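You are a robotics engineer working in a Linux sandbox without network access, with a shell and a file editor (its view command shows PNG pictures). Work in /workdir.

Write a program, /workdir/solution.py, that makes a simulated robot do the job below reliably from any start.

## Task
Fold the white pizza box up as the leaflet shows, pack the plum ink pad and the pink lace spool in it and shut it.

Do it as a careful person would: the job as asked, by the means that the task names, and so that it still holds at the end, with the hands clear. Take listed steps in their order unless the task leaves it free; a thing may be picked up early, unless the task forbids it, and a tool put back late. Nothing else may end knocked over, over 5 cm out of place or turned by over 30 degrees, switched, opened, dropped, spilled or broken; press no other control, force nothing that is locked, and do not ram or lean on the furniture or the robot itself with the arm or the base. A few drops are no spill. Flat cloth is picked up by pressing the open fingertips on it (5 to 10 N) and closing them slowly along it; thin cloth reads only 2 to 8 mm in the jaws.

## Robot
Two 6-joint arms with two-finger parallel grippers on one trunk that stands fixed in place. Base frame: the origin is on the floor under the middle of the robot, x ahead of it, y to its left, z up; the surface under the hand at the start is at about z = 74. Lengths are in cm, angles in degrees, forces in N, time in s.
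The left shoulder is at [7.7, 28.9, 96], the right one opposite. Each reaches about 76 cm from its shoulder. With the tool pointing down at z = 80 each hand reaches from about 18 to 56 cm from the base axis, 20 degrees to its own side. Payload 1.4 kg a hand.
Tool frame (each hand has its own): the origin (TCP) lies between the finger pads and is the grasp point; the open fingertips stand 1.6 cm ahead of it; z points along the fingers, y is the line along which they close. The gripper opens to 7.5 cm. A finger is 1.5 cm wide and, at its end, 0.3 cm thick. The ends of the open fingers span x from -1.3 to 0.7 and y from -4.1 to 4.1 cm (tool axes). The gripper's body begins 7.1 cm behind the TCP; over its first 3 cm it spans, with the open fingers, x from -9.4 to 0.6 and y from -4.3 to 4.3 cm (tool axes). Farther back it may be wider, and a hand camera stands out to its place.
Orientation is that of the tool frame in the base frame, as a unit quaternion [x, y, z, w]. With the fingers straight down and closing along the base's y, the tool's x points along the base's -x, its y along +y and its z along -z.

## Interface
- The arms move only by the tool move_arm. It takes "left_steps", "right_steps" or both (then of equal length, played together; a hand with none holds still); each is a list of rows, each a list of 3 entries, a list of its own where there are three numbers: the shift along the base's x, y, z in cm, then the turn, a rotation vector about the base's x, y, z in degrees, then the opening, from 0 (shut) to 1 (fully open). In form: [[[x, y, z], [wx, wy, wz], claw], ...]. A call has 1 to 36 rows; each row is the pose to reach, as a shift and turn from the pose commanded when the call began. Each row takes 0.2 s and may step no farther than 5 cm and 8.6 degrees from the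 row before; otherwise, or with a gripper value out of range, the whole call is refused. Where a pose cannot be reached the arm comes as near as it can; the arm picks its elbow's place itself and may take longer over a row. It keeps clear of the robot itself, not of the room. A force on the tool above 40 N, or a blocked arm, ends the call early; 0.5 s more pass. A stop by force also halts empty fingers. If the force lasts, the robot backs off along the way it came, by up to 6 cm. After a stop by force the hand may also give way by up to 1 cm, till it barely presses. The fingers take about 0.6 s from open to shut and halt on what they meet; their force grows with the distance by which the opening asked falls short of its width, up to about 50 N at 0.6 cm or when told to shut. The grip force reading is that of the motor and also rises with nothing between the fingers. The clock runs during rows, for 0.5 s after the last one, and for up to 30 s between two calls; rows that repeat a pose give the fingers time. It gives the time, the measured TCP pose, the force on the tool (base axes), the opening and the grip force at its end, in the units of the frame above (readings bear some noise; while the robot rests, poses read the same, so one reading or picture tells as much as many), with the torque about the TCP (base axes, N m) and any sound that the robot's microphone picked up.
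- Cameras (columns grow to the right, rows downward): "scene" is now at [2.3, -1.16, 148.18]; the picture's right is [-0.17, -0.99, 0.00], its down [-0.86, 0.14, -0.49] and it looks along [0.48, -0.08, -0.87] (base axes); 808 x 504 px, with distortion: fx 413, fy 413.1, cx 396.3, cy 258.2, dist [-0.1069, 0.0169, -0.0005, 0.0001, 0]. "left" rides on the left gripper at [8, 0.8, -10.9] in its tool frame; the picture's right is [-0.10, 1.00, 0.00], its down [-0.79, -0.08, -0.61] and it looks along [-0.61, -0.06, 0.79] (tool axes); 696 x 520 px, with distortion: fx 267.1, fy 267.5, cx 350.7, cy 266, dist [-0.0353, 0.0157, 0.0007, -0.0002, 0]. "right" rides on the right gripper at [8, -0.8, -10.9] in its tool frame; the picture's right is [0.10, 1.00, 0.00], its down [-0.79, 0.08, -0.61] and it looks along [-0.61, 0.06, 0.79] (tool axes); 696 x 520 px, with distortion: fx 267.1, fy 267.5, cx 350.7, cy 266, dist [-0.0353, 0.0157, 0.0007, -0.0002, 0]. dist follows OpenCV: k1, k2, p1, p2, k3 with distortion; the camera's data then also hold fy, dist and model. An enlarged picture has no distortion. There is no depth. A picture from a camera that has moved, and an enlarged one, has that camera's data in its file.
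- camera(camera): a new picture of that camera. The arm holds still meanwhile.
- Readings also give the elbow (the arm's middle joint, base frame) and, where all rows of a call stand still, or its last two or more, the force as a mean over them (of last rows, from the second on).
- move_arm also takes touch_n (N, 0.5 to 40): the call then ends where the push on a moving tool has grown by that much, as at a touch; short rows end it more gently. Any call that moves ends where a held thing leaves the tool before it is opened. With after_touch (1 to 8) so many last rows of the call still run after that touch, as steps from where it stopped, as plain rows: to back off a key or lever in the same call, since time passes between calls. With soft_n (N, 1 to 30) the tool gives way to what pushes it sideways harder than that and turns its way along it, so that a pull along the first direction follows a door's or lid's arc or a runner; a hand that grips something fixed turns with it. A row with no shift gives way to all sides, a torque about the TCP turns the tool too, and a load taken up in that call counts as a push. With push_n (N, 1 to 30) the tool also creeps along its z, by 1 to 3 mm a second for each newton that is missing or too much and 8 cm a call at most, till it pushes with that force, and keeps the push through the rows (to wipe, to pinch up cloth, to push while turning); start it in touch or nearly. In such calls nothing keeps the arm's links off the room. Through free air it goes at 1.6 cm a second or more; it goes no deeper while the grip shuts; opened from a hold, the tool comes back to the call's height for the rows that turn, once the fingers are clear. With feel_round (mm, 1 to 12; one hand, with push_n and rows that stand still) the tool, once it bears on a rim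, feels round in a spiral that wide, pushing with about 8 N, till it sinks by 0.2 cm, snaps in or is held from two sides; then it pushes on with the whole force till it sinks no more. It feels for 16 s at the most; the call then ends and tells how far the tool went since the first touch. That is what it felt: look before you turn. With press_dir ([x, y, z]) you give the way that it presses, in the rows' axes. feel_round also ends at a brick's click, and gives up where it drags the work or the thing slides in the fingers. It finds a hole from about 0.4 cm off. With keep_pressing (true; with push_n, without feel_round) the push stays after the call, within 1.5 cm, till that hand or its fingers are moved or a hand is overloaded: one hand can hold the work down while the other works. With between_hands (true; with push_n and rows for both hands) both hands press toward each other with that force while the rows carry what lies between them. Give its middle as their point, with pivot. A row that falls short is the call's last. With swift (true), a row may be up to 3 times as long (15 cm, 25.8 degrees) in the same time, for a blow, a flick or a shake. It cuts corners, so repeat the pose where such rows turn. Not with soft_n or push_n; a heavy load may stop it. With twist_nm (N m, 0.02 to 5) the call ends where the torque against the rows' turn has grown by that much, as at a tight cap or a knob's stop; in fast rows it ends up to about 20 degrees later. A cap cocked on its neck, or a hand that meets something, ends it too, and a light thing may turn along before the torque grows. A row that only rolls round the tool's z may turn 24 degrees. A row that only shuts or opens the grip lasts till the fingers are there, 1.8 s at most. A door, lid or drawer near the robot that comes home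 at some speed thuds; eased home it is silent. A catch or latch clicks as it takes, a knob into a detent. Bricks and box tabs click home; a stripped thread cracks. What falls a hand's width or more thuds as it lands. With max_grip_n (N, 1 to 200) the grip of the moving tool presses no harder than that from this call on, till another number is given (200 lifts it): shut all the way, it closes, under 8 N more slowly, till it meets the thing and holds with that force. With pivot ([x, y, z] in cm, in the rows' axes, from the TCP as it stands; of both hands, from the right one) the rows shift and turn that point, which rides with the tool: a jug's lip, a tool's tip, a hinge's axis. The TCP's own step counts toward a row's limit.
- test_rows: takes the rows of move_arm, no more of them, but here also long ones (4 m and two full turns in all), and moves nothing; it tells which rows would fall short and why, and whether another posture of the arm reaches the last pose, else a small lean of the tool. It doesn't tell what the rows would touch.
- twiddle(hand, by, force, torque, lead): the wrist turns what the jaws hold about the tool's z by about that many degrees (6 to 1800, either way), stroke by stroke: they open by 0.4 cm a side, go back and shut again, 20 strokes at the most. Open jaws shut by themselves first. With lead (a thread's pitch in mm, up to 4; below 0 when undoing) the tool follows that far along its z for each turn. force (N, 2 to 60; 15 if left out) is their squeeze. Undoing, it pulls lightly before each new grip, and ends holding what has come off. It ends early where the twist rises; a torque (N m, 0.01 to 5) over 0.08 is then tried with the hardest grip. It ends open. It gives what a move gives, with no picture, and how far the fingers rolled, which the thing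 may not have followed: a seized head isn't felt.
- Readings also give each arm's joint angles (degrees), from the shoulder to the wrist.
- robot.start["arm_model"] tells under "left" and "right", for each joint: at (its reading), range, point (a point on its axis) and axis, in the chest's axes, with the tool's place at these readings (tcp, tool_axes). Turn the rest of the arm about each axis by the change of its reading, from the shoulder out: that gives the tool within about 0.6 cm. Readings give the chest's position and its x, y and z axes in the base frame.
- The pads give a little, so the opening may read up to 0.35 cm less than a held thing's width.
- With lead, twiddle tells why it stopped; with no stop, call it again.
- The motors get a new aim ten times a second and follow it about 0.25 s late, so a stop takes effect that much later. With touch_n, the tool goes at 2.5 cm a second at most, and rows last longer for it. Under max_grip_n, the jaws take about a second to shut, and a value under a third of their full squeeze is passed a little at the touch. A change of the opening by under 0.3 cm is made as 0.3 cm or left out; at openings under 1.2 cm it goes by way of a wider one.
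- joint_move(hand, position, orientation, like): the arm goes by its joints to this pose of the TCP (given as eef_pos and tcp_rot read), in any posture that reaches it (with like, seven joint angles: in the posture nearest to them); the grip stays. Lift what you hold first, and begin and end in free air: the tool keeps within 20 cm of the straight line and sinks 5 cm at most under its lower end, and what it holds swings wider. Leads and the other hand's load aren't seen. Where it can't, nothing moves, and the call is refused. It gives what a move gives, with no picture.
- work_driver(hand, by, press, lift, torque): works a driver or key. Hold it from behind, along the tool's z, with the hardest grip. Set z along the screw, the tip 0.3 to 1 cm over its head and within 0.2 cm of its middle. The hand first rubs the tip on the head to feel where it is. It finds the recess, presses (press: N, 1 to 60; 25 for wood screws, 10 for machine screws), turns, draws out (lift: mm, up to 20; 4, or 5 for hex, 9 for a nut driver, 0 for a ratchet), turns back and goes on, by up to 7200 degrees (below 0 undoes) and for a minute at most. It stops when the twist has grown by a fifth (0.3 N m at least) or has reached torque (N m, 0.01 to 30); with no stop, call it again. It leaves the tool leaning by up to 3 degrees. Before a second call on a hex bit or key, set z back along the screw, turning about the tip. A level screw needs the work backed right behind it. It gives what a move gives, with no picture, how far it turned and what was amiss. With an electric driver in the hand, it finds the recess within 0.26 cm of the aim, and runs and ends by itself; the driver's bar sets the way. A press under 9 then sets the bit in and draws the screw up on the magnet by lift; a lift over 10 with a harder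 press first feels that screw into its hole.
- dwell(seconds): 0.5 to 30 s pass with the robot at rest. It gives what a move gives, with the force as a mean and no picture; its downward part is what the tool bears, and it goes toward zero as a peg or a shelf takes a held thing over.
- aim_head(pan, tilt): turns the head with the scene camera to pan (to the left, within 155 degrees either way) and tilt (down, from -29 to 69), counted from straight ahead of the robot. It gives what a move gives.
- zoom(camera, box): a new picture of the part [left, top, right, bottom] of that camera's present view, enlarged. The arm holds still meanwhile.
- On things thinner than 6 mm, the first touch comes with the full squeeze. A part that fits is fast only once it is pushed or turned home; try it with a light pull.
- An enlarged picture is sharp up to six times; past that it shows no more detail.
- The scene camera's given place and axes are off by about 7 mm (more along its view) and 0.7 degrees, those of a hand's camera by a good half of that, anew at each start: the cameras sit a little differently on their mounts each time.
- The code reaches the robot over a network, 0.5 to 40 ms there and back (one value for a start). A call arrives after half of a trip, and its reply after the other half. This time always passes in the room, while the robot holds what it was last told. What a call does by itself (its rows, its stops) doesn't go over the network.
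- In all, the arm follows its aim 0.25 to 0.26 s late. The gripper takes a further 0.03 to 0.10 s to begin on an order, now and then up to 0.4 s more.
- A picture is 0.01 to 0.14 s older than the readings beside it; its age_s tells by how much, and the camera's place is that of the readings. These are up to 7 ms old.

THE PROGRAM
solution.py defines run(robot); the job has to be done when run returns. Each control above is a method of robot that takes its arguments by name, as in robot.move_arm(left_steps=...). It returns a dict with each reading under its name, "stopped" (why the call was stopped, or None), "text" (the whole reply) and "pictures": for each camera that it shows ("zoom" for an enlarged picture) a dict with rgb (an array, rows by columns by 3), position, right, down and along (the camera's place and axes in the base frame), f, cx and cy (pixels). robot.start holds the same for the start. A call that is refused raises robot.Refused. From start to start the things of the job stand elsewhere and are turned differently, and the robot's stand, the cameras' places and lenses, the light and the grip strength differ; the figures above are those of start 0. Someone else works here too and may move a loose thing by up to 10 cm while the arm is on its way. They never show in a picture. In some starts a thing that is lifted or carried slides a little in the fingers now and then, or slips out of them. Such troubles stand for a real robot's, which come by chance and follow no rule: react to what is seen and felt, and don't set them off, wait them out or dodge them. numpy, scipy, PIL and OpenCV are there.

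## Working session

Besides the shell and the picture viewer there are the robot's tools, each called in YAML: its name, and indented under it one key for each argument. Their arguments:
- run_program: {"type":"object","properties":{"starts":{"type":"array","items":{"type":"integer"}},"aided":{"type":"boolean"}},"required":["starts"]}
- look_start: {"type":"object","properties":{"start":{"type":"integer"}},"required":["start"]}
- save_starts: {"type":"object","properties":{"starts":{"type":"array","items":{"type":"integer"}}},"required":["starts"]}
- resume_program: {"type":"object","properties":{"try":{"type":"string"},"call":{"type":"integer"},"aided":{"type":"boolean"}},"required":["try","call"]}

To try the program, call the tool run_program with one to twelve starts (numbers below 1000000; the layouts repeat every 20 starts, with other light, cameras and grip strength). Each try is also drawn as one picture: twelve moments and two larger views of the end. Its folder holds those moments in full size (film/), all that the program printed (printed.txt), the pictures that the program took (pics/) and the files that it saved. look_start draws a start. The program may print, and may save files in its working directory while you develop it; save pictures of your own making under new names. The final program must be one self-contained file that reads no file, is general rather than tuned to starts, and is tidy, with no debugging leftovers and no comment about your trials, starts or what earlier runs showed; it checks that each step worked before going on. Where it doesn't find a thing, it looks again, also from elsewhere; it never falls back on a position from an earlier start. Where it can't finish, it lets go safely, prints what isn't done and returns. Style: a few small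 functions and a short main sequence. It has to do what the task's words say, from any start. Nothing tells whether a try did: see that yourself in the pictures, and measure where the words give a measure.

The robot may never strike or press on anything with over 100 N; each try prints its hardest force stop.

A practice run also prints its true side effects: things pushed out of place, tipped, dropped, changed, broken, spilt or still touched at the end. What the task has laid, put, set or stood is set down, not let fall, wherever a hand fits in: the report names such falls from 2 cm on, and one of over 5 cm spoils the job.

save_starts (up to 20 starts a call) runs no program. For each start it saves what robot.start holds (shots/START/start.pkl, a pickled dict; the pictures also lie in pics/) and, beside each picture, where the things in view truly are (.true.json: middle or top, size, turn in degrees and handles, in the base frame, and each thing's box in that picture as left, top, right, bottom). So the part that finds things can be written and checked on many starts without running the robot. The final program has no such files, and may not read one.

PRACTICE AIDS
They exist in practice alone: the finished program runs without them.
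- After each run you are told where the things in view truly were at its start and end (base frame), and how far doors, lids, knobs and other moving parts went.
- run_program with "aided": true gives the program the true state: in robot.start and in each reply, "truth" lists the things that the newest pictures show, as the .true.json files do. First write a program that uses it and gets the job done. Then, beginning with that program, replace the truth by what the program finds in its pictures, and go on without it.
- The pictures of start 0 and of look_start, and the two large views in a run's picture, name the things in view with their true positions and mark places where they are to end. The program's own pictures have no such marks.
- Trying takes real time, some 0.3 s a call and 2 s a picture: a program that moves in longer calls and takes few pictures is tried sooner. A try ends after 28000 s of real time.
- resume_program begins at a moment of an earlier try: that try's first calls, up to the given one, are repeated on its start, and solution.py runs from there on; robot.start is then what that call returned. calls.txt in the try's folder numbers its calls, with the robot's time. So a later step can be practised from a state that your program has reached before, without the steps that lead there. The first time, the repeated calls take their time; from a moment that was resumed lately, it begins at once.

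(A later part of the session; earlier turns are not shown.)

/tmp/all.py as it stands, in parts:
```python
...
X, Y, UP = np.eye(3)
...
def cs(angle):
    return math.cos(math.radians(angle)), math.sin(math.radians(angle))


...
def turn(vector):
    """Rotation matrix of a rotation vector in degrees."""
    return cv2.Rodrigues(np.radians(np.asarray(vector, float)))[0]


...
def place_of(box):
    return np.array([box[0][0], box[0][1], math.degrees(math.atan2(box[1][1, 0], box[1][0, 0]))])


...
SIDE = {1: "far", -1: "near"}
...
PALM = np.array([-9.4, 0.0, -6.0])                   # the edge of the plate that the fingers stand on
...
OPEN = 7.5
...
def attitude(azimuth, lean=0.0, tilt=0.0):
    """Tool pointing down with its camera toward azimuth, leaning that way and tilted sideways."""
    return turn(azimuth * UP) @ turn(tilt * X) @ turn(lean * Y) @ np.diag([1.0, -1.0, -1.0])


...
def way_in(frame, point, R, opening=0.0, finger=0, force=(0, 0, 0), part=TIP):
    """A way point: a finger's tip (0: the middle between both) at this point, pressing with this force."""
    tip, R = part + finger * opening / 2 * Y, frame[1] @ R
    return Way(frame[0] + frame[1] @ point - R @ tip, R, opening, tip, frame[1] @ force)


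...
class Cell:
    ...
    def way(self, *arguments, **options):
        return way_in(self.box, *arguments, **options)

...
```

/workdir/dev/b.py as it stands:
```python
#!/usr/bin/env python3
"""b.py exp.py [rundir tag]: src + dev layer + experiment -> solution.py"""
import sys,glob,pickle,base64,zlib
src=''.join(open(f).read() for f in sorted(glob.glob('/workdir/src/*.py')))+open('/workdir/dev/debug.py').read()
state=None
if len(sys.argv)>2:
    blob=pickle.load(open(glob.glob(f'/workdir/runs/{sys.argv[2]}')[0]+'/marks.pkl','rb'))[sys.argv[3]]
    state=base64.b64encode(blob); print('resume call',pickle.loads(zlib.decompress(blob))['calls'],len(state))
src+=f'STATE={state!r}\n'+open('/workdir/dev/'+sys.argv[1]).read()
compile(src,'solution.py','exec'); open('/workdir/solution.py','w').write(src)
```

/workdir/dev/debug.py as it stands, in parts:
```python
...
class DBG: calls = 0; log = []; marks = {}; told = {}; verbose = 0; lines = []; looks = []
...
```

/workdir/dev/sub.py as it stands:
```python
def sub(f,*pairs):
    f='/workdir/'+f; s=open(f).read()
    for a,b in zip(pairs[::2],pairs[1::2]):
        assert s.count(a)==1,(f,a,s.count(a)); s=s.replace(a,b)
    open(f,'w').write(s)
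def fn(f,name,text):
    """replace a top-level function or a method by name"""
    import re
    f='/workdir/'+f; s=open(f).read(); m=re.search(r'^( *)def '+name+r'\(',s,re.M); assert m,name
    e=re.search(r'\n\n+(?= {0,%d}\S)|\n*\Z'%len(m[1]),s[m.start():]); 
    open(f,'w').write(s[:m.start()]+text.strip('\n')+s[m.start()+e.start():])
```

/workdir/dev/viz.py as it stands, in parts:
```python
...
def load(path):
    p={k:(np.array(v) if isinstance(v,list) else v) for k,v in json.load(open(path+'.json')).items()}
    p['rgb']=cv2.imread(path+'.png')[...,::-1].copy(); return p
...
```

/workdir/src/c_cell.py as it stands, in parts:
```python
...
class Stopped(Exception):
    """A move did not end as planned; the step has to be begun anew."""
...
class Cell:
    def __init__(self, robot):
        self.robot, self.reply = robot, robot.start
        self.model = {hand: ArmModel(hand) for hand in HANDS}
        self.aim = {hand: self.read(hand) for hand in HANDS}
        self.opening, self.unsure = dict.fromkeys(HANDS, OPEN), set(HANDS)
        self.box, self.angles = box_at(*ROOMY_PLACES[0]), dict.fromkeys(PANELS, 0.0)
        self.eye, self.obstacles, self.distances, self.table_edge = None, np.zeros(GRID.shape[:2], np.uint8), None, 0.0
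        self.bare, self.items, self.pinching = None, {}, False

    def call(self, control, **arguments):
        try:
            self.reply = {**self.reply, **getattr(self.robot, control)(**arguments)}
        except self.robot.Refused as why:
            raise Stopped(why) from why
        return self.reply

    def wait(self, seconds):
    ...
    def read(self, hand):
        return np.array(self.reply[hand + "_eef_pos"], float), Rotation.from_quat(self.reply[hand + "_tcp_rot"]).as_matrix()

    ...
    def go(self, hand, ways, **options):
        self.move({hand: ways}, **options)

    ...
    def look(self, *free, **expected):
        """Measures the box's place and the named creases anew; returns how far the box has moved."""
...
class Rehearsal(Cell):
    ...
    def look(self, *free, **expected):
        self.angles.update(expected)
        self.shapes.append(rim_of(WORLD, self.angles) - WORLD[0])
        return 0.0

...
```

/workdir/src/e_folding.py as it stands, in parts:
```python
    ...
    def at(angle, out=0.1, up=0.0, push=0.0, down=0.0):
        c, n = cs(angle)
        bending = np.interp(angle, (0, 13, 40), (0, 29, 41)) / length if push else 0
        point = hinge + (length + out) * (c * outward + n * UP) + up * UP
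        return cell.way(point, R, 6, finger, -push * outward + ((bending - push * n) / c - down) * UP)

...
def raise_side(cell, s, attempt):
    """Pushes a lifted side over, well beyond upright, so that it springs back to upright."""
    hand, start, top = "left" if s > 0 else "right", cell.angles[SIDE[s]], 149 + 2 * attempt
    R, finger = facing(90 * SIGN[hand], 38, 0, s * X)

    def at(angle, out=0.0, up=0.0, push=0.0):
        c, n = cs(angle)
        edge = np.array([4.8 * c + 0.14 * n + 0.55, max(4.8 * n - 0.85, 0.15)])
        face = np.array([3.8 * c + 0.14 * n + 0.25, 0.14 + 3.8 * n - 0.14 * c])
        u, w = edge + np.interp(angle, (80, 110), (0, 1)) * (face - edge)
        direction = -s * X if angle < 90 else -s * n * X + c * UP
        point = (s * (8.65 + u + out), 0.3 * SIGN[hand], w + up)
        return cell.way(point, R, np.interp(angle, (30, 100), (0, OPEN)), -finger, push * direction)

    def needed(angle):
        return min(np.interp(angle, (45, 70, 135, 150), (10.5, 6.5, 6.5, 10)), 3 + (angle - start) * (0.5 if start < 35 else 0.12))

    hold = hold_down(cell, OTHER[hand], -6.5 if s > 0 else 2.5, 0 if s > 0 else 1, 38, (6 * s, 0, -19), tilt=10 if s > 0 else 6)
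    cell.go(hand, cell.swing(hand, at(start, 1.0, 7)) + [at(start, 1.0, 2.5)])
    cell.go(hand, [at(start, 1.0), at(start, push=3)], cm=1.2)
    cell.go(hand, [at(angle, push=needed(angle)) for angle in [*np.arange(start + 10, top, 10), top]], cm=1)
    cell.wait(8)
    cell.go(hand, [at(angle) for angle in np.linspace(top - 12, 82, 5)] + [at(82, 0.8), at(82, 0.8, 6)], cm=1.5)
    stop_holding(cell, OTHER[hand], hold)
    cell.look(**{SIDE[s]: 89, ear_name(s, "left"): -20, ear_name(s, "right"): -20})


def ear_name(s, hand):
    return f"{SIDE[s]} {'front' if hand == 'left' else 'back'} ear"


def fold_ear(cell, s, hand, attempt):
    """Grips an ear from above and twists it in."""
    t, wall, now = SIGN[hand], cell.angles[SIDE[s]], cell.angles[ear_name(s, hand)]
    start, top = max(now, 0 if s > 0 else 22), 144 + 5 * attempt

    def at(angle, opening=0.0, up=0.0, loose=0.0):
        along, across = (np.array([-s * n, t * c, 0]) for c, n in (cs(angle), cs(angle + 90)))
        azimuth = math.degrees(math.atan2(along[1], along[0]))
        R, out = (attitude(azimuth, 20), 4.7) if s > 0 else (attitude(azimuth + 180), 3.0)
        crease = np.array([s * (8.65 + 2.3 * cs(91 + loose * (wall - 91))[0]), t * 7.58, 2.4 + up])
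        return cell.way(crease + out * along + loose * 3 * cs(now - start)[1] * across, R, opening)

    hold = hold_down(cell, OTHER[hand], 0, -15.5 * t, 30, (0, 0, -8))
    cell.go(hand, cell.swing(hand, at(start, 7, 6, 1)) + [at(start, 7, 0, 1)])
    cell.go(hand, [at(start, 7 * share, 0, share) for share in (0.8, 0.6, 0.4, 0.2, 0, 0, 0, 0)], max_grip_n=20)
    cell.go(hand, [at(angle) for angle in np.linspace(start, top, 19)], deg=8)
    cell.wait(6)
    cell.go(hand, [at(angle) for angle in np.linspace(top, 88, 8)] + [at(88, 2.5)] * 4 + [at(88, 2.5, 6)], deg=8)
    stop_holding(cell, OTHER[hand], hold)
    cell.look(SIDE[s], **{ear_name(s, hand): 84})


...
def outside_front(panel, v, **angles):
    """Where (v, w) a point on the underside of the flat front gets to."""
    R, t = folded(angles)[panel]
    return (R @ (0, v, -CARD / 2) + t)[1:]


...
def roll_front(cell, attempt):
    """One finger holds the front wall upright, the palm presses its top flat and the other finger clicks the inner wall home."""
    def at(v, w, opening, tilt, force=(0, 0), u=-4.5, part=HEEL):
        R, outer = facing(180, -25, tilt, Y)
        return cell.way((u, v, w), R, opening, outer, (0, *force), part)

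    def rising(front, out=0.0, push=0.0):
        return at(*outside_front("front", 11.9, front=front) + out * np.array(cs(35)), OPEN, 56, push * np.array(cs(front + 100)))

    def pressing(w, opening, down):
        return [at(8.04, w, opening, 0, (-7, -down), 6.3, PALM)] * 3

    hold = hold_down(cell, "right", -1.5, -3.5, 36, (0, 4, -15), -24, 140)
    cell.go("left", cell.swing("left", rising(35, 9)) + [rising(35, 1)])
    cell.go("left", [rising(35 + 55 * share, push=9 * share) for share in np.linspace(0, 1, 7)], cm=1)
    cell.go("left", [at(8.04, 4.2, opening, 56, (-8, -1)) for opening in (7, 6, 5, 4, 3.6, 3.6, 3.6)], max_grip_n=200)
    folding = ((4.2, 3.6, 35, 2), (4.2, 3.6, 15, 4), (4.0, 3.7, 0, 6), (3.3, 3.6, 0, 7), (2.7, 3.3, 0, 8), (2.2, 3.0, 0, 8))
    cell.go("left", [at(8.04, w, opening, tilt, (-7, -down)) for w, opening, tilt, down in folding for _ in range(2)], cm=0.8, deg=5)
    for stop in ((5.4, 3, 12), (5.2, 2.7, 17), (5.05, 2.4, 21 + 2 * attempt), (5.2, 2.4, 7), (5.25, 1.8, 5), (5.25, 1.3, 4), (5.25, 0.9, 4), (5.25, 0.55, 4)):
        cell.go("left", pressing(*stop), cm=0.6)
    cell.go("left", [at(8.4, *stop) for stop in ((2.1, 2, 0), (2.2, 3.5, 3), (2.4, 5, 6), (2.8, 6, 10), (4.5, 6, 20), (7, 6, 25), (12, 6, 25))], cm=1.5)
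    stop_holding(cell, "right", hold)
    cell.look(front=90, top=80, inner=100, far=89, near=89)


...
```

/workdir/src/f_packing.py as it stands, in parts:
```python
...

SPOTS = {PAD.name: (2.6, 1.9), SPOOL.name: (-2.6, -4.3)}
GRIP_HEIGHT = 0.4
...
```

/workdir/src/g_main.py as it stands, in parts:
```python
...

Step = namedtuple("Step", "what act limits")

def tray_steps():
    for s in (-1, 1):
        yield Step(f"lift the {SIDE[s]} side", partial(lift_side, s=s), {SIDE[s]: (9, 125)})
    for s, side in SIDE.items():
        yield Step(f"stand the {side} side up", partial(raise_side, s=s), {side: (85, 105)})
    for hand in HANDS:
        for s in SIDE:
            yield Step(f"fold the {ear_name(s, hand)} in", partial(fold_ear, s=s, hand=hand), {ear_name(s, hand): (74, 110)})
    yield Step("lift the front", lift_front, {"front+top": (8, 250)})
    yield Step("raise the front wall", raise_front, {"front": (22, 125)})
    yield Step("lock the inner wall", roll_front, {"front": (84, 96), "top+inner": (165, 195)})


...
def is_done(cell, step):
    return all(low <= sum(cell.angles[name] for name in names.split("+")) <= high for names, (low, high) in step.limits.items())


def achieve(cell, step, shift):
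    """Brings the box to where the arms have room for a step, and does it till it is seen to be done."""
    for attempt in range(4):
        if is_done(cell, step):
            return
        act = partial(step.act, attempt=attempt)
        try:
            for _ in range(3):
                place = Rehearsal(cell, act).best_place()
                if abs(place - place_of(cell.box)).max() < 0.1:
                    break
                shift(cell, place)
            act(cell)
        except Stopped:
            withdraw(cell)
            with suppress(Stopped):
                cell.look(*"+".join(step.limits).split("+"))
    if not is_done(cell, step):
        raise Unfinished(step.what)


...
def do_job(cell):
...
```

resume_program:
  try: "070_start22"
  call: 390
  aided: true

```text
start 22: the program ran to its end; ended at 814 s after 22 calls; force stops 0; side effects: none; picture: runs/072_start22/film.png
truly, at the start (base frame, cm): white pizza box middle [30.9, -10.5, 74.1], turned 155.0 degrees; plum ink pad middle [36.0, 17.7, 74.8], turned -82.0 degrees; white pizza box inside top [30.8, -10.7, 74.3], turned 155.0 degrees; pink lace spool middle [31.5, -50.4, 74.9], turned -100.0 degrees; white pizza box right front ear middle [25.3, 3.6, 74.1], turned to -0.0 degrees (shut 90.0, open 0.0); white pizza box left lid wing middle [31.4, -33.3, 74.1], turned to 0.0 degrees (shut 90.0, open 0.0); white pizza box front wall middle [35.2, -1.2, 74.1], turned to -0.0 degrees (shut 90.0, open 0.0); white pizza box wall top middle [36.4, 1.3, 74.1], turned to -0.0 degrees (shut 90.0, open 0.0); white pizza box right side middle [20.8, -5.9, 74.1], turned to 0.0 degrees (shut 90.0, open 0.0); white pizza box inner wall middle [37.5, 3.8, 74.1],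 turned to 0.0 degrees (shut 90.0, open 0.0); white pizza box lid middle [22.4, -28.8, 74.1], turned to -0.0 degrees (shut 90.0, open 0.0); white pizza box left back ear middle [36.5, -24.5, 74.1], turned to 0.0 degrees (shut 90.0, open 0.0); white pizza box lid flap middle [18.4, -37.3, 74.1], turned to 0.0 degrees (shut 90.0, open 0.0); white pizza box back wall middle [26.5, -19.9, 74.1], turned to -0.0 degrees (shut 90.0, open 0.0); white pizza box left front ear middle [45.3, -5.7, 74.1], turned to -0.0 degrees (shut 90.0, open 0.0); white pizza box right back ear middle [16.5, -15.2, 74.1], turned to 0.0 degrees (shut 90.0, open 0.0)
truly, at the end (base frame, cm): white pizza box middle [36.6, 2.2, 74.2], turned 176.0 degrees; plum ink pad middle [34.1, 34.5, 74.8], turned -89.0 degrees; white pizza box inside top [36.6, 2.0, 74.3], turned 176.0 degrees; pink lace spool middle [31.5, -50.4, 74.9], turned -100.0 degrees; white pizza box lid flap middle [34.5, -27.2, 74.2], turned to 0.1 degrees (shut 90.0, open 0.0); pink t-shirt middle [51.5, 40.7, 76.2], its own corners (two of the hem, then the upper outer ends) [[53.8, 35.6, 74.3], [50.9, 41.1, 74.2], [57.7, 43.9, 74.1], [40.0, 36.3, 74.1]], the middle of its top edge [48.0, 45.2, 74.2], 22% lying open; white pizza box lid middle [35.2, -17.9, 74.1], turned to 0.0 degrees (shut 90.0, open 0.0); white pizza box right lid wing middle [25.1, -17.5, 74.2], turned to 0.1 degrees (shut 90.0, open 0.0); white pizza box left lid wing middle [45.2, -18.9, 74.2], turned to 0.1 degrees (shut 90.0, open 0.0); white pizza box wall top middle [37.1, 9.8, 79.0], turned to 84.7 degrees (shut 90.0, open 0.0); white pizza box right front ear middle [31.3, 10.2, 76.6], turned to 89.6 degrees (shut 90.0, open 0.0); white pizza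 box front wall middle [37.1, 10.1, 76.6], turned to 89.4 degrees (shut 90.0, open 0.0); white pizza box inner wall middle [37.1, 9.4, 76.6], turned to 94.4 degrees (shut 90.0, open 0.0); white pizza box left front ear middle [42.9, 9.4, 76.6], turned to 89.6 degrees (shut 90.0, open 0.0); kit box leaflet middle [63.6, -23.6, 87.3], turned -78.0 degrees; white pizza box back wall middle [35.8, -8.1, 74.2], turned to -0.0 degrees (shut 90.0, open 0.0)
truly, parts that move: white pizza box right front ear turns from 90 (shut) to 0 (open) degrees: -0 at the start, -0 to 89.6 on the way, 89.6 at the end; white pizza box left lid wing turns from 90 (shut) to 0 (open) degrees: 0 at the start, 0 to 0.1 on the way, 0.1 at the end; white pizza box front wall turns from 90 (shut) to 0 (open) degrees: -0 at the start, -0 to 89.7 on the way, 89.4 at the end; white pizza box wall top turns from 90 (shut) to 0 (open) degrees: -0 at the start, -0 to 85.5 on the way, 84.7 at the end; white pizza box right side turns from 90 (shut) to 0 (open) degrees: 0 at the start, 0 to 89 on the way, 89 at the end; white pizza box inner wall turns from 90 (shut) to 0 (open) degrees: 0 at the start, 0 to 106.1 on the way, 94.4 at the end; white pizza box lid turns from 90 (shut) to 0 (open) degrees: -0 at the start, -0.2 to -0 on the way, 0 at the end; white pizza box left back ear turns from 90 (shut) to 0 (open) degrees: 0 at the start, 0 to 83.8 on the way, 83.7 at the end
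#391 peek R[0.05 -3.07 8.7 ]|5 w7.5 [36.4 2.3 -5. 0. ] far=89 near=89 nfe=90 fbe=84 nbe=84 front=90 top=73 inner=106
#394 park<peek [36.4 2.3 -5. 0. ]
#395 L[-4.81 7.63 4.9 ]|2 w3.0 [36.4 2.3 -5. 0. ]
#396 L[-4.84 7.62 4.23]|3 w1.6 [36.4 2.3 -5. 0. ]
#397 L[-4.83 7.61 3.74]|2 w1.3 [36.4 2.3 -5. 0. ]
#398 L[-4.84 7.67 3.42]|6 w1.3 [36.4 2.3 -5. 0. ] top=77 inner=102
#399 L[-4.83 7.67 3.31]|12 w1.3 [36.4 2.3 -5. 0. ] top=81 inner=98 heard: click, click
#400 L[-4.87 7.68 3.24]|18 w1.3 [36.4 2.3 -5. 0. ] top=84 inner=96
#401 L[-4.83 7.67 3.17]|17 w1.0 [36.5 2.2 -4. 0. ]
#402 L[-4.82 7.7 3.17]|19 w0.9 [36.5 2.2 -4. 0. ] top=86
#403 L[-4.82 7.71 3.12]|23 w0.9 [36.6 2.2 -4. 0. ]
#404 L[-4.76 7.61 3.41]|2 w0.9 [36.6 2.2 -4. 0. ]
#405 L[-4.73 7.56 4.05]|3 w2.0 [36.6 2.2 -4. 0. ]
#406 L[-4.8 7.56 10.58]|3 w3.0 [36.6 2.2 -4. 0. ]
#407 park [36.6 2.2 -4. 0. ]
#409 peek R[0.06 -3.12 8.72]|2 w7.5 [36.6 2.2 -4. 0. ]
#412 park<peek [36.6 2.2 -4. 0. ]
calls 412 real 43s
```

```bash
cd /workdir
python3 - <<'E'
exec(open('/workdir/dev/sub.py').read())
sub('src/e_folding.py',
'''    for stop in ((5.4, 3, 12), (5.2, 2.7, 17), (5.05, 2.4, 21 + 2 * attempt), (5.2, 2.4, 7), (5.25, 1.8, 5), (5.25, 1.3, 4), (5.25, 0.9, 4), (5.25, 0.55, 4)):
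        cell.go("left", pressing(*stop), cm=0.6)
''','''    for stop in ((5.4, 3, 12), (5.2, 2.7, 17), (5.05, 2.4, 21 + attempt), (5.2, 2.4, 7), (5.25, 1.8, 5), (5.25, 1.3, 4), (5.25, 0.7, 4)):
        cell.go("left", pressing(*stop), cm=0.6)
    for stop in ((5.2, 1.1, 9), (5.15, 1.1, 14), (5.05, 1.1, 18 + attempt), (5.05, 0.6, 18), (5.3, 0.6, 3)):
        cell.go("left", pressing(*stop, inward=2), cm=0.6)
''',
'''    def pressing(w, opening, down):
        return [at(8.04, w, opening, 0, (-7, -down), 6.3, PALM)] * 3''','''    def pressing(w, opening, down, inward=7):
        return [at(8.04, w, opening, 0, (-inward, -down), 6.3, PALM)] * 3''',
'''    cell.look(front=90, top=80, inner=100, far=89, near=89)''','''    cell.angles.update(top=85, inner=95)
    cell.look(front=90, far=89, near=89)''')
sub('src/c_cell.py','''        self.bare, self.items, self.pinching = None, {}, False
''','''        self.bare, self.items, self.pinching, self.clicks = None, {}, False, 0
''','''            raise Stopped(why) from why
''','''            raise Stopped(why) from why
        self.clicks += self.reply["text"].count("click")
''')
sub('src/g_main.py','''Step = namedtuple("Step", "what act limits")''','''Step = namedtuple("Step", "what act limits clicks", defaults=[0])''',
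'''{"front": (84, 96), "top+inner": (165, 195)})''','''{"front": (84, 96)}, clicks=1)''',
'''    return all(low <= sum(cell.angles[name] for name in names.split("+")) <= high for names, (low, high) in step.limits.items())''',
'''    return cell.clicks >= step.clicks and all(low <= sum(cell.angles[name] for name in names.split("+")) <= high
                                              for names, (low, high) in step.limits.items())''',
'''abs(place - place_of(cell.box)).max() < 0.1''','''abs((place - place_of(cell.box)) * [1, 1, 0.4]).max() < 1''')
E
cat > dev/x2.py <<'E'
def experiment(cell):
    DBG.verbose = 0
    do_job(cell)
E
python3 dev/b.py x2.py '069*' "raise the front wall"; grep -c click /dev/null; python3 - <<'E'
import pickle
log,_=pickle.load(open('/workdir/runs/071_start22/log.pkl','rb'))
print([ (n,c) for n,c,w,a,r in log if 'click' in r['text']])
E
```

```text
resume call 361 74044
0
[]
```

resume_program:
  try: "069_start22"
  call: 361
  aided: true

```text
start 22: the program ran to its end; ended at 950 s after 126 calls; force stops 2, the hardest at 41 N; side effects: none; picture: runs/073_start22/film.png
truly, at the start (base frame, cm): white pizza box middle [30.9, -10.5, 74.1], turned 155.0 degrees; plum ink pad middle [36.0, 17.7, 74.8], turned -82.0 degrees; white pizza box inside top [30.8, -10.7, 74.3], turned 155.0 degrees; pink lace spool middle [31.5, -50.4, 74.9], turned -100.0 degrees; white pizza box right front ear middle [25.3, 3.6, 74.1], turned to -0.0 degrees (shut 90.0, open 0.0); white pizza box left lid wing middle [31.4, -33.3, 74.1], turned to 0.0 degrees (shut 90.0, open 0.0); white pizza box front wall middle [35.2, -1.2, 74.1], turned to -0.0 degrees (shut 90.0, open 0.0); white pizza box wall top middle [36.4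, 1.3, 74.1], turned to -0.0 degrees (shut 90.0, open 0.0); white pizza box right side middle [20.8, -5.9, 74.1], turned to 0.0 degrees (shut 90.0, open 0.0); white pizza box inner wall middle [37.5, 3.8, 74.1], turned to 0.0 degrees (shut 90.0, open 0.0); white pizza box lid middle [22.4, -28.8, 74.1], turned to -0.0 degrees (shut 90.0, open 0.0); white pizza box left back ear middle [36.5, -24.5, 74.1], turned to 0.0 degrees (shut 90.0, open 0.0); white pizza box lid flap middle [18.4, -37.3, 74.1], turned to 0.0 degrees (shut 90.0, open 0.0); white pizza box back wall middle [26.5, -19.9, 74.1], turned to -0.0 degrees (shut 90.0, open 0.0); white pizza box left front ear middle [45.3, -5.7, 74.1], turned to -0.0 degrees (shut 90.0, open 0.0); white pizza box right back ear middle [16.5, -15.2, 74.1], turned to 0.0 degrees (shut 90.0, open 0.0)
truly, at the end (base frame, cm): white pizza box middle [33.7, 2.4, 74.2], turned -170.0 degrees; plum ink pad middle [34.1, 34.5, 74.8], turned -89.0 degrees; white pizza box inside top [33.7, 2.3, 74.3], turned -170.0 degrees; pink lace spool middle [31.5, -50.4, 74.9], turned -100.0 degrees; white pizza box lid flap middle [38.8, -26.6, 74.2], turned to 0.1 degrees (shut 90.0, open 0.0); pink t-shirt middle [51.5, 40.7, 76.2], its own corners (two of the hem, then the upper outer ends) [[53.8, 35.6, 74.3], [50.9, 41.1, 74.2], [57.7, 43.9, 74.1], [40.0, 36.3, 74.1]], the middle of its top edge [48.0, 45.2, 74.2], 22% lying open; white pizza box right lid wing middle [27.4, -19.4, 74.2], turned to 0.1 degrees (shut 90.0, open 0.0); white pizza box wall top middle [31.8, 13.1, 78.3], turned to 39.7 degrees (shut 90.0, open 0.0); white pizza box lid middle [37.2, -17.4, 74.2], turned to -0.0 degrees (shut 90.0, open 0.0); white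 pizza box inner wall middle [32.2, 10.9, 79.5], turned to 67.4 degrees (shut 90.0, open 0.0); white pizza box front wall middle [32.1, 11.7, 76.1], turned to 52.6 degrees (shut 90.0, open 0.0); white pizza box right front ear middle [26.6, 9.1, 76.6], turned to 86.0 degrees (shut 90.0, open 0.0); white pizza box left lid wing middle [47.1, -15.9, 74.2], turned to 0.1 degrees (shut 90.0, open 0.0); kit box leaflet middle [63.6, -23.6, 87.3], turned -78.0 degrees; white pizza box right back ear middle [29.1, -6.4, 76.6], turned to 83.2 degrees (shut 90.0, open 0.0); white pizza box back wall middle [35.5, -7.7, 74.2], turned to 0.0 degrees (shut 90.0, open 0.0)
truly, parts that move: white pizza box right front ear turns from 90 (shut) to 0 (open) degrees: -0 at the start, -0 to 103.2 on the way, 86 at the end; white pizza box left lid wing turns from 90 (shut) to 0 (open) degrees: 0 at the start, 0 to 0.1 on the way, 0.1 at the end; white pizza box front wall turns from 90 (shut) to 0 (open) degrees: -0 at the start, -0 to 91.3 on the way, 52.6 at the end; white pizza box wall top turns from 90 (shut) to 0 (open) degrees: -0 at the start, -0 to 69.7 on the way, 39.7 at the end; white pizza box right side turns from 90 (shut) to 0 (open) degrees: 0 at the start, 0 to 88.3 on the way, 88.2 at the end; white pizza box inner wall turns from 90 (shut) to 0 (open) degrees: 0 at the start, 0 to 117.2 on the way, 67.4 at the end; white pizza box lid turns from 90 (shut) to 0 (open) degrees: -0 at the start, -0.1 to -0 on the way, -0 at the end; white pizza box left back ear turns from 90 (shut) to 0 (open) degrees: 0 at the start, 0 to 83.8 on the way, 83.6 at the end
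#425 roll_front STOP stopped in row 5 (left hand): the force on the tool passed its limit at 41 N (the readings are from after the []
Stopped: stopped in row 5 (left hand): the force on the tool passed i
#446 roll_front STOP stopped in row 4 (left hand): the force on the tool passed its limit at 41 N (the readings are from after the []
Stopped: stopped in row 4 (left hand): the force on the tool passed i
== lock the inner wall #361-487 at [33. 3. 10.] front=52/53
ENDED: lock the inner wall
calls 487 real 313s
```

```bash
cd /workdir; grep -v "touch\|hold_down\|park\|stop_hold" runs/073_start22/trace.txt | cut -c1-150 | sed 's/roll_front/rf/' | head -90
```

```text
#362 drag L[3.4 5.69 10.76]|2 w2.4 R[3.48 -15.05 10.73]|3 w1.8 [36.8 2.4 -4. 0. ] far=86 near=86 ffe=84 nfe=84 fbe=84 nbe=84 front=52 top=34 inner=20
#363 look [36.2 2.9 -4. ] [-0.6 0.5 -0. ] fit 0.98
#364 drag L[3.4 5.61 2.81]|3 w0.0 R[3.59 -14.96 2.72]|2 w0.0 [36.8 2.4 -4. 0. ]
#372 drag L[-0.03 8.35 1.9 ]|4 w0.0 R[3.1 -11.87 1.82]|6 w0.0 [35.1 4.4 1. 0. ] top=34 inner=20
#373 drag L[0.07 8.27 10.56]|2 w0.0 R[3.1 -12.07 10.42]|4 w0.0 [35.1 4.4 1. 0. ]
#375 look [34.6 5. 1.5] [-0.5 0.6 0.5] fit 0.96
#377 look [34.6 5. 1.5] [-0.5 0.6 0.5] fit 0.94
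#384 rf L[-4.71 11.63 7.09]|2 w7.5 [35.3 4.8 1. 0. ]
#385 rf L[-4.69 7.18 8.47]|11 w7.5 [35.1 4.5 3. 0. ] ffe=104 nfe=103 front=91
#386 rf L[-4.62 8.14 7.07]|5 w3.6 [35. 4.3 4. 0. ] far=85 ffe=100 nfe=100
#387 rf L[-4.81 6.03 4.3 ]|11 w3.1 [35. 4.3 4. 0. ] far=87 ffe=94 nfe=93 top=57 inner=82
#388 rf L[-4.99 6.11 3.8 ]|9 w3.1 [35. 4.3 4. 0. ] top=59 inner=85
#389 rf L[-5.2 6.63 3.9 ]|4 w2.6 [34.8 4.3 3. 0. ] ffe=89 nfe=89 front=88 top=60 inner=92
#389 rf STOP stopped in row 3 (left hand): the held thing left the tool; the commanded pose is now the measured one []
#390 rf L[-5.09 6.38 3.53]|20 w2.6 R[-1.57 -4.51 1.39]|21 w0.0 [34.8 4.3 3. 0. ] ffe=92 nfe=92 front=91 top=63 inner=88
#391 rf L[-5.11 6.44 3.42]|24 w2.5 [34.8 4.3 3. 0. ] top=66
#392 rf L[-5.04 6.44 3.59]|7 w2.5 [34.8 4.3 3. 0. ]
#393 rf L[-5.23 7.16 3.74]|2 w1.9 [34.7 4.4 2. 0. ] near=88 ffe=90 nfe=90 front=89 inner=98
#393 rf STOP stopped in row 2 (left hand): the held thing left the tool; the commanded pose is now the measured one []
#394 rf L[-5.04 6.96 3.62]|6 w1.7 R[-1.59 -4.41 1.36]|20 w0.0 [34.7 4.3 2. 0. ] front=90 top=63 inner=103
#395 rf L[-5.2 7.52 3.75]|2 w1.2 [34.5 4.3 0. 0. ] top=65 inner=109
#395 rf STOP stopped in row 3 (left hand): the held thing left the tool; the commanded pose is now the measured one []
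#396 rf L[-5.01 7.21 3.63]|6 w1.3 R[-1.62 -4.33 1.36]|19 w0.0 [34.5 4.3 0. 0. ] top=63
#397 rf L[-5. 7.43 3.64]|3 w0.9 [34.5 4.3 0. 0. ] inner=116
#398 rf L[-5.06 7.42 3.6 ]|8 w1.1 [34.5 4.3 0. 0. ] top=61
#399 rf L[-5.06 7.42 3.5 ]|12 w1.1 [34.5 4.3 0. 0. ] top=63 inner=113
#400 rf L[-5.06 7.42 3.38]|18 w1.1 [34.5 4.3 0. 0. ] far=88 top=70 inner=106
#401 rf L[-5.06 7.55 3.39]|17 w0.9 [34.5 4.3 0. 0. ] inner=110
#402 rf L[-5.02 7.6 3.62]|7 w0.9 [34.5 4.3 0. 0. ]
#403 rf L[-4.63 6.19 14.47]|3 w6.0 [34.5 4.3 0. 0. ] ffe=86 nfe=86 front=53 top=39 inner=66
#410 look [34. 4.8 0.4] [-0.5 0.5 0.4] fit 0.97 front=51/52 far=88 near=88/88
#412 look [34. 4.8 0.2] [-0.5 0.5 0.2] fit 0.96
#421 rf L[-4.74 11.6 7.11]|2 w7.5 [34.7 4.9 0. 0. ]
#422 rf L[-4.8 7.32 8.45]|11 w7.5 [34.5 4.5 2. 0. ] ffe=91 nfe=91 front=91
#423 rf L[-4.83 8.2 7.31]|8 w3.6 [34.4 4.3 3. 0. ] ffe=93 nfe=93
#424 rf L[-5.44 6.2 5.9 ]|36 w3.0 [34.4 4.3 3. 0. ]
#425 rf L[-6.3 6.91 6.73]|6 w3.0 [34. 4. 5. 0.] ffe=88 nfe=88 front=75 top=43 inner=70
#425 rf STOP stopped in row 5 (left hand): the force on the tool passed its limit at 41 N (the readings are from after the []
Stopped: stopped in row 5 (left hand): the force on the tool passed i
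#426 withdraw R[-3.06 -9.01 13.44]|3 w2.0 [34.1 3.8 5. 0. ] inner=74
#429 withdraw L[-2. 6.17 13.03]|3 w5.0 [34.4 3.3 5. 0. ] ffe=86 nfe=86 front=53 top=39 inner=66
#432 look [33.9 3.8 5. ] [-0.5 0.5 -0. ] fit 0.97 front=51/53
#434 look [33.9 3.8 5. ] [-0.5 0.5 -0. ] fit 0.96
#442 rf L[-4.77 11.57 7.02]|4 w7.5 [34.6 3.8 5. 0. ]
#443 rf L[-4.78 7.28 8.48]|11 w7.5 [34.4 3.4 7. 0. ] ffe=90 nfe=90 front=90
#444 rf L[-4.77 7.98 7.54]|9 w3.6 [34.3 3.3 7. 0. ] ffe=92 nfe=92
#445 rf L[-5.27 6.18 5.87]|37 w3.0 [34.3 3.3 8. 0. ]
#446 rf L[-6.04 6.86 6.67]|5 w3.0 [33.9 2.8 10. 0. ] ffe=88 nfe=88 front=74 top=44 inner=71
#446 rf STOP stopped in row 4 (left hand): the force on the tool passed its limit at 41 N (the readings are from after the []
Stopped: stopped in row 4 (left hand): the force on the tool passed i
#447 withdraw R[-3.16 -8.99 13.42]|3 w2.0 [33.9 2.8 10. 0. ] inner=73
#450 withdraw L[-1.86 6.1 13.16]|2 w5.0 [34.1 2.5 10. 0. ] ffe=85 nfe=85 front=53 top=39 inner=66
#453 look [33.7 2.9 10.1] [-0.4 0.4 0.1] fit 0.97 front=51/53
#455 look [33.6 2.9 9.9] [-0.5 0.4 -0.1] fit 0.96
#462 rf L[-4.75 11.58 6.99]|1 w7.5 [34.2 2.9 10. 0. ]
#463 rf L[-4.8 7.39 8.31]|11 w7.5 [34.1 2.6 11. 0. ] far=86 ffe=91 nfe=91 front=91
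#464 rf L[-4.74 8.32 6.99]|6 w3.6 [34.1 2.5 12. 0. ] ffe=94 nfe=94
#465 rf L[-4.53 6.33 3.84]|11 w2.9 [34.1 2.4 12. 0. ] ffe=92 nfe=92 top=54 inner=93
#466 rf L[-4.72 6.38 3.62]|10 w2.9 [34.1 2.4 12. 0. ] inner=95
#467 rf L[-4.96 6.9 3.71]|3 w2.6 [33.9 2.4 11. 0. ] ffe=89 nfe=89 front=88 top=55 inner=98
#467 rf STOP stopped in row 3 (left hand): the held thing left the tool; the commanded pose is now the measured one []
#468 rf L[-4.85 6.61 3.41]|20 w2.7 R[-1.49 -4.37 1.41]|22 w0.0 [33.9 2.4 11. 0. ] ffe=92 nfe=92 front=91 top=63 inner=89
#469 rf L[-4.9 6.74 3.32]|25 w2.5 [33.9 2.4 11. 0. ] inner=90
#470 rf L[-4.8 6.71 3.49]|11 w2.5 [33.9 2.4 11. 0. ]
#471 rf L[-4.95 7.41 3.65]|1 w1.9 [33.7 2.5 10. 0. ] ffe=90 nfe=90 front=89 inner=101
#471 rf STOP stopped in row 2 (left hand): the held thing left the tool; the commanded pose is now the measured one []
#472 rf L[-4.85 7.12 3.58]|7 w1.7 R[-1.48 -4.32 1.4 ]|21 w0.0 [33.7 2.4 10. 0. ] far=88 front=90 top=61 inner=105
#473 rf L[-4.84 7.39 3.54]|5 w1.2 [33.7 2.4 10. 0. ] inner=113
#474 rf L[-4.81 7.52 3.56]|5 w0.9 [33.7 2.4 10. 0. ] top=62 inner=117
#475 rf L[-4.82 7.54 3.52]|7 w1.2 [33.7 2.4 10. 0. ] top=64 inner=111
#476 rf L[-4.84 7.52 3.41]|12 w1.2 [33.7 2.4 10. 0. ] top=66 inner=109
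#477 rf L[-4.86 7.57 3.28]|20 w1.2 [33.7 2.4 10. 0. ] top=70 inner=106
#478 rf L[-4.86 7.66 3.3 ]|17 w0.9 [33.7 2.4 10. 0. ] inner=110
#479 rf L[-4.84 7.69 3.53]|8 w0.9 [33.7 2.4 10. 0. ]
#480 rf L[-4.55 6.22 14.52]|4 w6.0 [33.7 2.4 10. 0. ] ffe=86 nfe=86 front=53 top=40 inner=67
#487 look [33.2 2.9 10.2] [-0.5 0.5 0.2] fit 0.97 front=52/53 far=87 near=89
== lock the inner wall #361-487 at [33. 3. 10.] front=52/53
ENDED: lock the inner wall
calls 487 real 313s
```

```bash
cd /workdir; cat > dev/ang.py <<'E'
import sys,pickle,glob
N={"left side":"far","right side":"near","left front ear":"ffe","right front ear":"nfe","left back ear":"fbe","right back ear":"nbe","front wall":"front","wall top":"top","inner wall":"inner","back wall":"back","lid":"lid","lid flap":"flap","left lid wing":"fw","right lid wing":"nw"}
log,_=pickle.load(open(glob.glob('/workdir/runs/'+sys.argv[1])[0]+'/log.pkl','rb'))
want=sys.argv[2].split(','); lo,hi=map(int,sys.argv[3:5]) if len(sys.argv)>3 else (0,9999); last={}
for n,c,w,a,r in log:
    t=r.get('truth') or []; t=t['things'] if isinstance(t,dict) else t
    A={N[x['name'][16:]]:x['now'] for x in t if x['name'][16:] in N and 'now' in x}
    ch={k:A[k] for k in want if k in A and abs(A[k]-last.get(k,-99))>=0.3}; last.update(ch)
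    if ch and lo<=n<=hi: print(n,w[:14],f"t={r['t']:.0f}",*(f"{k}={v}" for k,v in ch.items()))
E
python3 dev/ang.py '066*' far,near; echo; python3 dev/ang.py '073*' far,near,top 384 403; echo;  python3 dev/ang.py '070*' far,near,top 369 383
```

```text
146 hold_down<rais t=251 far=20.1 near=18.8
155 raise_side t=266 far=24.2
156 raise_side t=270 far=144.6
157 wait<raise_sid t=279 far=149.5
158 raise_side t=282 far=87.9
189 raise_side t=342 near=19.1
190 raise_side t=346 near=144.9
191 wait<raise_sid t=354 near=148.6
192 raise_side t=358 near=87.7
207 fold_ear t=393 far=89.0
209 fold_ear t=405 far=88.2
224 fold_ear t=436 near=88.9
226 fold_ear t=446 near=88.0
283 fold_ear t=546 far=89.1
285 fold_ear t=557 far=88.5
352 raise_front t=691 far=86.2 near=86.0
367 roll_front t=722 far=85.2 near=85.1
371 roll_front t=728 far=87.3 near=87.3
372 roll_front t=729 far=87.7 near=87.7
374 roll_front t=735 far=88.1 near=88.1
375 roll_front t=736 far=88.5 near=88.5
377 roll_front t=739 far=89.2 near=89.2
379 roll_front t=742 far=89.7 near=89.7
382 roll_front t=746 far=90.2 near=90.2
385 roll_front t=751 far=88.0 near=87.8
386 park<stop_hold t=754 far=87.3 near=87.2
406 roll_front t=794 near=85.5
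407 roll_front t=795 near=86.5
408 roll_front t=796 near=87.1
409 roll_front t=798 far=86.9 near=84.5
410 roll_front t=800 far=86.5
411 roll_front t=802 far=86.0 near=83.8
413 roll_front t=804 far=85.6 near=82.3
419 roll_front t=814 far=84.9
442 roll_front t=858 near=81.9
445 roll_front t=862 near=80.7
448 roll_front t=866 far=84.4
453 roll_front t=874 far=84.0
486 roll_front t=933 far=83.6

385 roll_front t=759 far=85.0 near=84.9
387 roll_front t=766 far=86.8 near=86.1 top=56.6
388 roll_front t=768 near=86.6 top=58.8
389 roll_front t=769 near=86.9 top=60.4
390 roll_front t=771 far=87.2 top=63.4
391 roll_front t=772 near=87.4 top=65.7
393 roll_front t=775 far=87.9 near=87.8
394 roll_front t=777 top=63.3
395 roll_front t=778 top=65.1
396 roll_front t=780 top=63.2
397 roll_front t=781 near=88.2 top=64.0
398 roll_front t=783 top=61.2
399 roll_front t=784 top=62.9
400 roll_front t=785 far=88.3 top=69.7
403 roll_front t=791 top=39.0

370 roll_front<onc t=734 far=85.2 near=85.0
372 roll_front<onc t=741 far=86.8 near=86.4 top=59.5
373 roll_front<onc t=743 near=86.9 top=61.4
375 roll_front<onc t=746 far=89.1 near=89.0 top=85.5
376 roll_front<onc t=747 top=89.0
378 roll_front<onc t=750 top=83.6
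379 roll_front<onc t=752 top=77.2
380 roll_front<onc t=754 top=71.9
381 roll_front<onc t=756 top=71.6
383 roll_front<onc t=760 top=72.5
```

```bash
cd /workdir
python3 - <<'E'
exec(open('/workdir/dev/sub.py').read())
sub('src/e_folding.py','149 + 2 * attempt','154 + attempt',
'''    start, top = max(now, 0 if s > 0 else 22), 144 + 5 * attempt
''','''    start, top = max(now, 0 if s > 0 else 22), 153 + attempt
''',
'''        R, out = (attitude(azimuth, 20), 4.7) if s > 0 else (attitude(azimuth + 180), 3.0)
        crease = np.array([s * (8.65 + 2.3 * cs(91 + loose * (wall - 91))[0]), t * 7.58, 2.4 + up])
        return cell.way(crease + out * along + loose * 3 * cs(now - start)[1] * across, R, opening)
''','''        R, out = (attitude(azimuth, 20), 5.1 - 0.5 * loose) if s > 0 else (attitude(azimuth + 180), 3.6 - 1.3 * loose)
        side = cell.box[0] + cell.box[1] @ (8.65 * s, 7.58 * t, 0), cell.box[1] @ turn(-s * (1.5 + loose * (wall - 91.5)) * Y)
        return way_in(side, (2.4 + up) * UP + out * along + loose * 3 * cs(now - start)[1] * across, R, opening)
''',
'''np.linspace(top, 88, 8)] + [at(88, 2.5)] * 4 + [at(88, 2.5, 6)]''','''np.linspace(top, 93, 8)] + [at(93, 2.5)] * 4 + [at(93, 2.5, 6)]''',
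'''**{ear_name(s, hand): 84})''','''**{ear_name(s, hand): 91})''',
'''{SIDE[s]: 89, ear_name(s, "left"): -20, ear_name(s, "right"): -20}''','''{SIDE[s]: 92, ear_name(s, "left"): -30, ear_name(s, "right"): -30}''',
'''outside_front("front", 11.9, front=front) + out * np.array(cs(35)), OPEN, 56''','''outside_front("front", 11.5, front=front) + out * np.array(cs(35)), 6.6, 56''',
'''push=9 * share''','''push=10 * share''',
'''[at(8.04, 4.2, opening, 56, (-8, -1)) for opening in (7, 6, 5, 4, 3.6, 3.6, 3.6)]''','''[at(8.04, 3.7, opening, 56, (-9, -2)) for opening in (*np.linspace(6.6, 3.8, 9), 3.8, 3.8)]''',
'''((4.2, 3.6, 35, 2), (4.2, 3.6, 15, 4), (4.0, 3.7, 0, 6), (3.3, 3.6, 0, 7)''','''((3.7, 3.8, 35, 3), (3.7, 3.8, 15, 5), (3.6, 3.8, 0, 6), (3.2, 3.5, 0, 7)''')
sub('src/f_packing.py','(2.6, 1.9)','(2.6, 2.4)','(-2.6, -4.3)','(-2.6, -3.8)')
import pickle,glob,zlib
for r in sorted(glob.glob('runs/06[0-9]*/marks.pkl')): print(r[5:16],{k[:22]:pickle.loads(zlib.decompress(v))['calls'] for k,v in pickle.load(open(r,'rb')).items()})
E
cat /tmp/t2.py; python3 /tmp/t2.py
```

```text
060_start22 {}
061_start22 {'lift the near side': 120, 'lift the far side': 145, 'stand the far side up': 164, 'stand the near side up': 197}
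062_start22 {'fold the far front ear': 214, 'fold the near front ea': 230, 'fold the far back ear ': 263, 'fold the near back ear': 294}
063_start22 {'lift the front': 336, 'raise the front wall': 352}
064_start22 {}
065_start22 {}
066_start22 {'stand the far side up': 163, 'stand the near side up': 197, 'fold the far front ear': 214, 'fold the near front ea': 231, 'fold the far back ear ': 290, 'fold the near back ear': 321, 'lift the front': 342, 'raise the front wall': 358}
067_start22 {'lift the front': 341, 'raise the front wall': 365, 'lock the inner wall': 399}
068_start22 {}
069_start22 {'raise the front wall': 361}
exec(open('/workdir/dev/load.py').read())
c=Cell(Dummy()); c.distances=np.full(GRID.shape[:2],50.0)
for st,a in states():
    c.angles=a; r=Rehearsal(c,partial(st.act,attempt=0))
    print(st.what[:26].ljust(26),*(' '.join(f'{v:5.1f}' for k,v in r.margins(np.array(p,float)).items() if k in('joints','trunk','arms'))+' |' for p in ((40,6,0),(37,3,0),(34,3,0),(44,6,0),(47,8,0))))
lift the near side           6.4   5.9   2.1 |   4.8   2.9   2.2 |   4.2  -0.1   2.5 |   3.9   9.9   1.9 |  -1.2  12.9   1.9 |
lift the far side            4.0  10.3   3.2 |   5.5   7.4   3.4 |   4.8   4.4   3.4 |  -1.2  14.3   3.2 |  -2.1  17.0   3.2 |
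stand the far side up        4.2  10.3   7.1 |   5.5   7.4   7.1 |   4.8   4.4   7.1 |  -1.2  14.3   7.1 |  -1.2  17.0   7.1 |
stand the near side up       6.2   3.8   2.3 |   4.7   0.8   2.3 |   4.1  -2.2   2.3 |   7.2   7.8   2.3 |   6.5  10.8   2.3 |
fold the far front ear in    8.1  12.9   2.0 |   6.5   9.9   2.0 |   5.6   6.9   2.0 |   5.5  16.9   2.0 |   3.0  19.9   2.0 |
fold the near front ear in   5.5   9.4   4.6 |   4.9   6.7   4.6 |   4.0   3.7   4.6 |   6.9  13.2   4.6 |   7.7  16.1   4.6 |
fold the far back ear in     1.3  12.7   1.3 |   4.4   9.7   1.3 |   3.6   6.7   1.3 |  -1.2  16.7   2.4 |  -1.2  19.7   4.7 |
fold the near back ear in    4.1   9.7   4.6 |   4.4   7.0   4.6 |   3.1   4.2   4.6 |   4.6  13.5   4.6 |  -1.2  16.4   4.9 |
lift the front               5.4   8.3   8.7 |   4.6   5.3   8.7 |   3.7   2.3   8.7 |   6.9  12.3   8.6 |   7.0  15.3   8.6 |
raise the front wall         6.6   9.7   1.8 |   5.3   6.7   1.8 |   4.2   3.8   1.8 |   7.1  13.6   1.8 |   7.0  16.5   1.8 |
lock the inner wall         -1.2   8.9   2.8 |   2.0   5.9   2.7 |   3.6   3.0   2.7 |  -4.3  12.8   2.7 |  -9.6  15.7   2.6 |
raise the back wall          3.1  10.4   7.8 |   0.7   7.5   7.8 |   1.0   4.5   7.8 |   2.4  14.4   7.8 |   3.8  17.4   7.8 |
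fold the near wing in       -4.7   3.3   9.0 |  -8.6   2.0   9.0 |  -7.4   1.9   9.0 |  -6.1   6.3   9.0 |  -5.0   8.9   9.0 |
fold the far wing in        -5.8  10.5   8.3 |  -6.8   7.5   7.8 |  -5.1   4.6   7.7 |  -5.5  14.5   8.5 |  -4.9  17.5   8.8 |
fold the flap in             5.0  10.0   1.5 |   4.3   7.4   1.2 |   3.4   4.6   0.9 |   6.4  13.7   1.5 |   5.1  16.5   1.3 |
shut                         5.3  11.0   5.9 |   4.9   8.0   6.0 |   3.8   4.9   6.0 |   5.4  15.0   5.8 |   3.8  17.8   5.8 |
```

```bash
cd /workdir; python3 dev/b.py x2.py '061*' "lift the far side"
```

```text
resume call 145 73996
```

resume_program:
  try: "061_start22"
  call: 145
  aided: true

```text
start 22: the program ran to its end; ended at 573 s after 136 calls; force stops 1, the hardest at 41 N; side effects: none; picture: runs/074_start22/film.png
truly, at the start (base frame, cm): white pizza box middle [30.9, -10.5, 74.1], turned 155.0 degrees; plum ink pad middle [36.0, 17.7, 74.8], turned -82.0 degrees; white pizza box inside top [30.8, -10.7, 74.3], turned 155.0 degrees; pink lace spool middle [31.5, -50.4, 74.9], turned -100.0 degrees; white pizza box right front ear middle [25.3, 3.6, 74.1], turned to -0.0 degrees (shut 90.0, open 0.0); white pizza box left lid wing middle [31.4, -33.3, 74.1], turned to 0.0 degrees (shut 90.0, open 0.0); white pizza box front wall middle [35.2, -1.2, 74.1], turned to -0.0 degrees (shut 90.0, open 0.0); white pizza box wall top middle [36.4, 1.3, 74.1], turned to -0.0 degrees (shut 90.0, open 0.0); white pizza box right side middle [20.8, -5.9, 74.1], turned to 0.0 degrees (shut 90.0, open 0.0); white pizza box inner wall middle [37.5, 3.8, 74.1], turned to 0.0 degrees (shut 90.0, open 0.0); white pizza box lid middle [22.4, -28.8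, 74.1], turned to -0.0 degrees (shut 90.0, open 0.0); white pizza box left back ear middle [36.5, -24.5, 74.1], turned to 0.0 degrees (shut 90.0, open 0.0); white pizza box lid flap middle [18.4, -37.3, 74.1], turned to 0.0 degrees (shut 90.0, open 0.0); white pizza box back wall middle [26.5, -19.9, 74.1], turned to -0.0 degrees (shut 90.0, open 0.0); white pizza box left front ear middle [45.3, -5.7, 74.1], turned to -0.0 degrees (shut 90.0, open 0.0); white pizza box right back ear middle [16.5, -15.2, 74.1], turned to 0.0 degrees (shut 90.0, open 0.0)
truly, at the end (base frame, cm): white pizza box middle [39.4, 6.6, 74.2], turned 171.0 degrees; plum ink pad middle [34.1, 34.5, 74.8], turned -89.0 degrees; white pizza box inside top [39.4, 6.4, 74.3], turned 171.0 degrees; pink lace spool middle [31.5, -50.4, 74.9], turned -100.0 degrees; pink t-shirt middle [51.5, 40.7, 76.2], its own corners (two of the hem, then the upper outer ends) [[53.8, 35.6, 74.3], [50.9, 41.1, 74.2], [57.7, 43.9, 74.1], [40.0, 36.3, 74.1]], the middle of its top edge [48.0, 45.2, 74.2], 22% lying open; white pizza box lid flap middle [34.6, -22.5, 74.2], turned to 0.1 degrees (shut 90.0, open 0.0); white pizza box right front ear middle [30.9, 18.3, 76.3], turned to -25.0 degrees (shut 90.0, open 0.0); white pizza box inner wall middle [41.9, 22.1, 74.2], turned to 0.0 degrees (shut 90.0, open 0.0); white pizza box wall top middle [41.5, 19.5, 74.2], turned to 0.0 degrees (shut 90.0, open 0.0); white pizza box front wall middle [41.0, 16.8, 74.2], turned to 0.1 degrees (shut 90.0, open 0.0); white pizza box lid middle [36.1, -13.3, 74.1], turned to 0.2 degrees (shut 90.0, open 0.0); white pizza box left front ear middle [46.2, 13.1, 76.5], turned to 89.9 degrees (shut 90.0, open 0.0);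 white pizza box right lid wing middle [26.2, -12.0, 74.2], turned to 0.1 degrees (shut 90.0, open 0.0); white pizza box left lid wing middle [46.0, -15.2, 74.2], turned to 0.1 degrees (shut 90.0, open 0.0); white pizza box right side middle [30.4, 8.0, 76.5], turned to 79.4 degrees (shut 90.0, open 0.0); kit box leaflet middle [63.6, -23.6, 87.3], turned -78.0 degrees
truly, parts that move: white pizza box right front ear turns from 90 (shut) to 0 (open) degrees: -0 at the start, -57.1 to -0 on the way, -25 at the end; white pizza box left lid wing turns from 90 (shut) to 0 (open) degrees: 0 at the start, 0 to 0.1 on the way, 0.1 at the end; white pizza box front wall turns from 90 (shut) to 0 (open) degrees: -0 at the start, -0.4 to 0.1 on the way, 0.1 at the end; white pizza box wall top turns from 90 (shut) to 0 (open) degrees: -0 at the start, -0 to -0 on the way, 0 at the end; white pizza box right side turns from 90 (shut) to 0 (open) degrees: 0 at the start, 0 to 154.1 on the way, 79.4 at the end; white pizza box inner wall turns from 90 (shut) to 0 (open) degrees: 0 at the start, 0 to 0 on the way, 0 at the end; white pizza box lid turns from 90 (shut) to 0 (open) degrees: -0 at the start, -0 to 0.3 on the way, 0.2 at the end; white pizza box left back ear turns from 90 (shut) to 0 (open) degrees: 0 at the start, -68.2 to 0.1 on the way, -36.5 at the end
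== stand the far side up #145-163 at [38. 8. -11.] far=93
== stand the near side up #163-197 at [39. 7. -10.] near=90/91
== fold the far front ear in #197-215 at [39. 7. -10.] ffe=90/90
#223 fold_ear STOP stopped in row 17 (left hand): the force on the tool passed its limit at 41 N (the readings are from after the []
Stopped: stopped in row 17 (left hand): the force on the tool passed 
== fold the near front ear in #215-281 at [39. 7. -9.] nfe=119/-25
ENDED: fold the near front ear in
calls 281 real 420s
```

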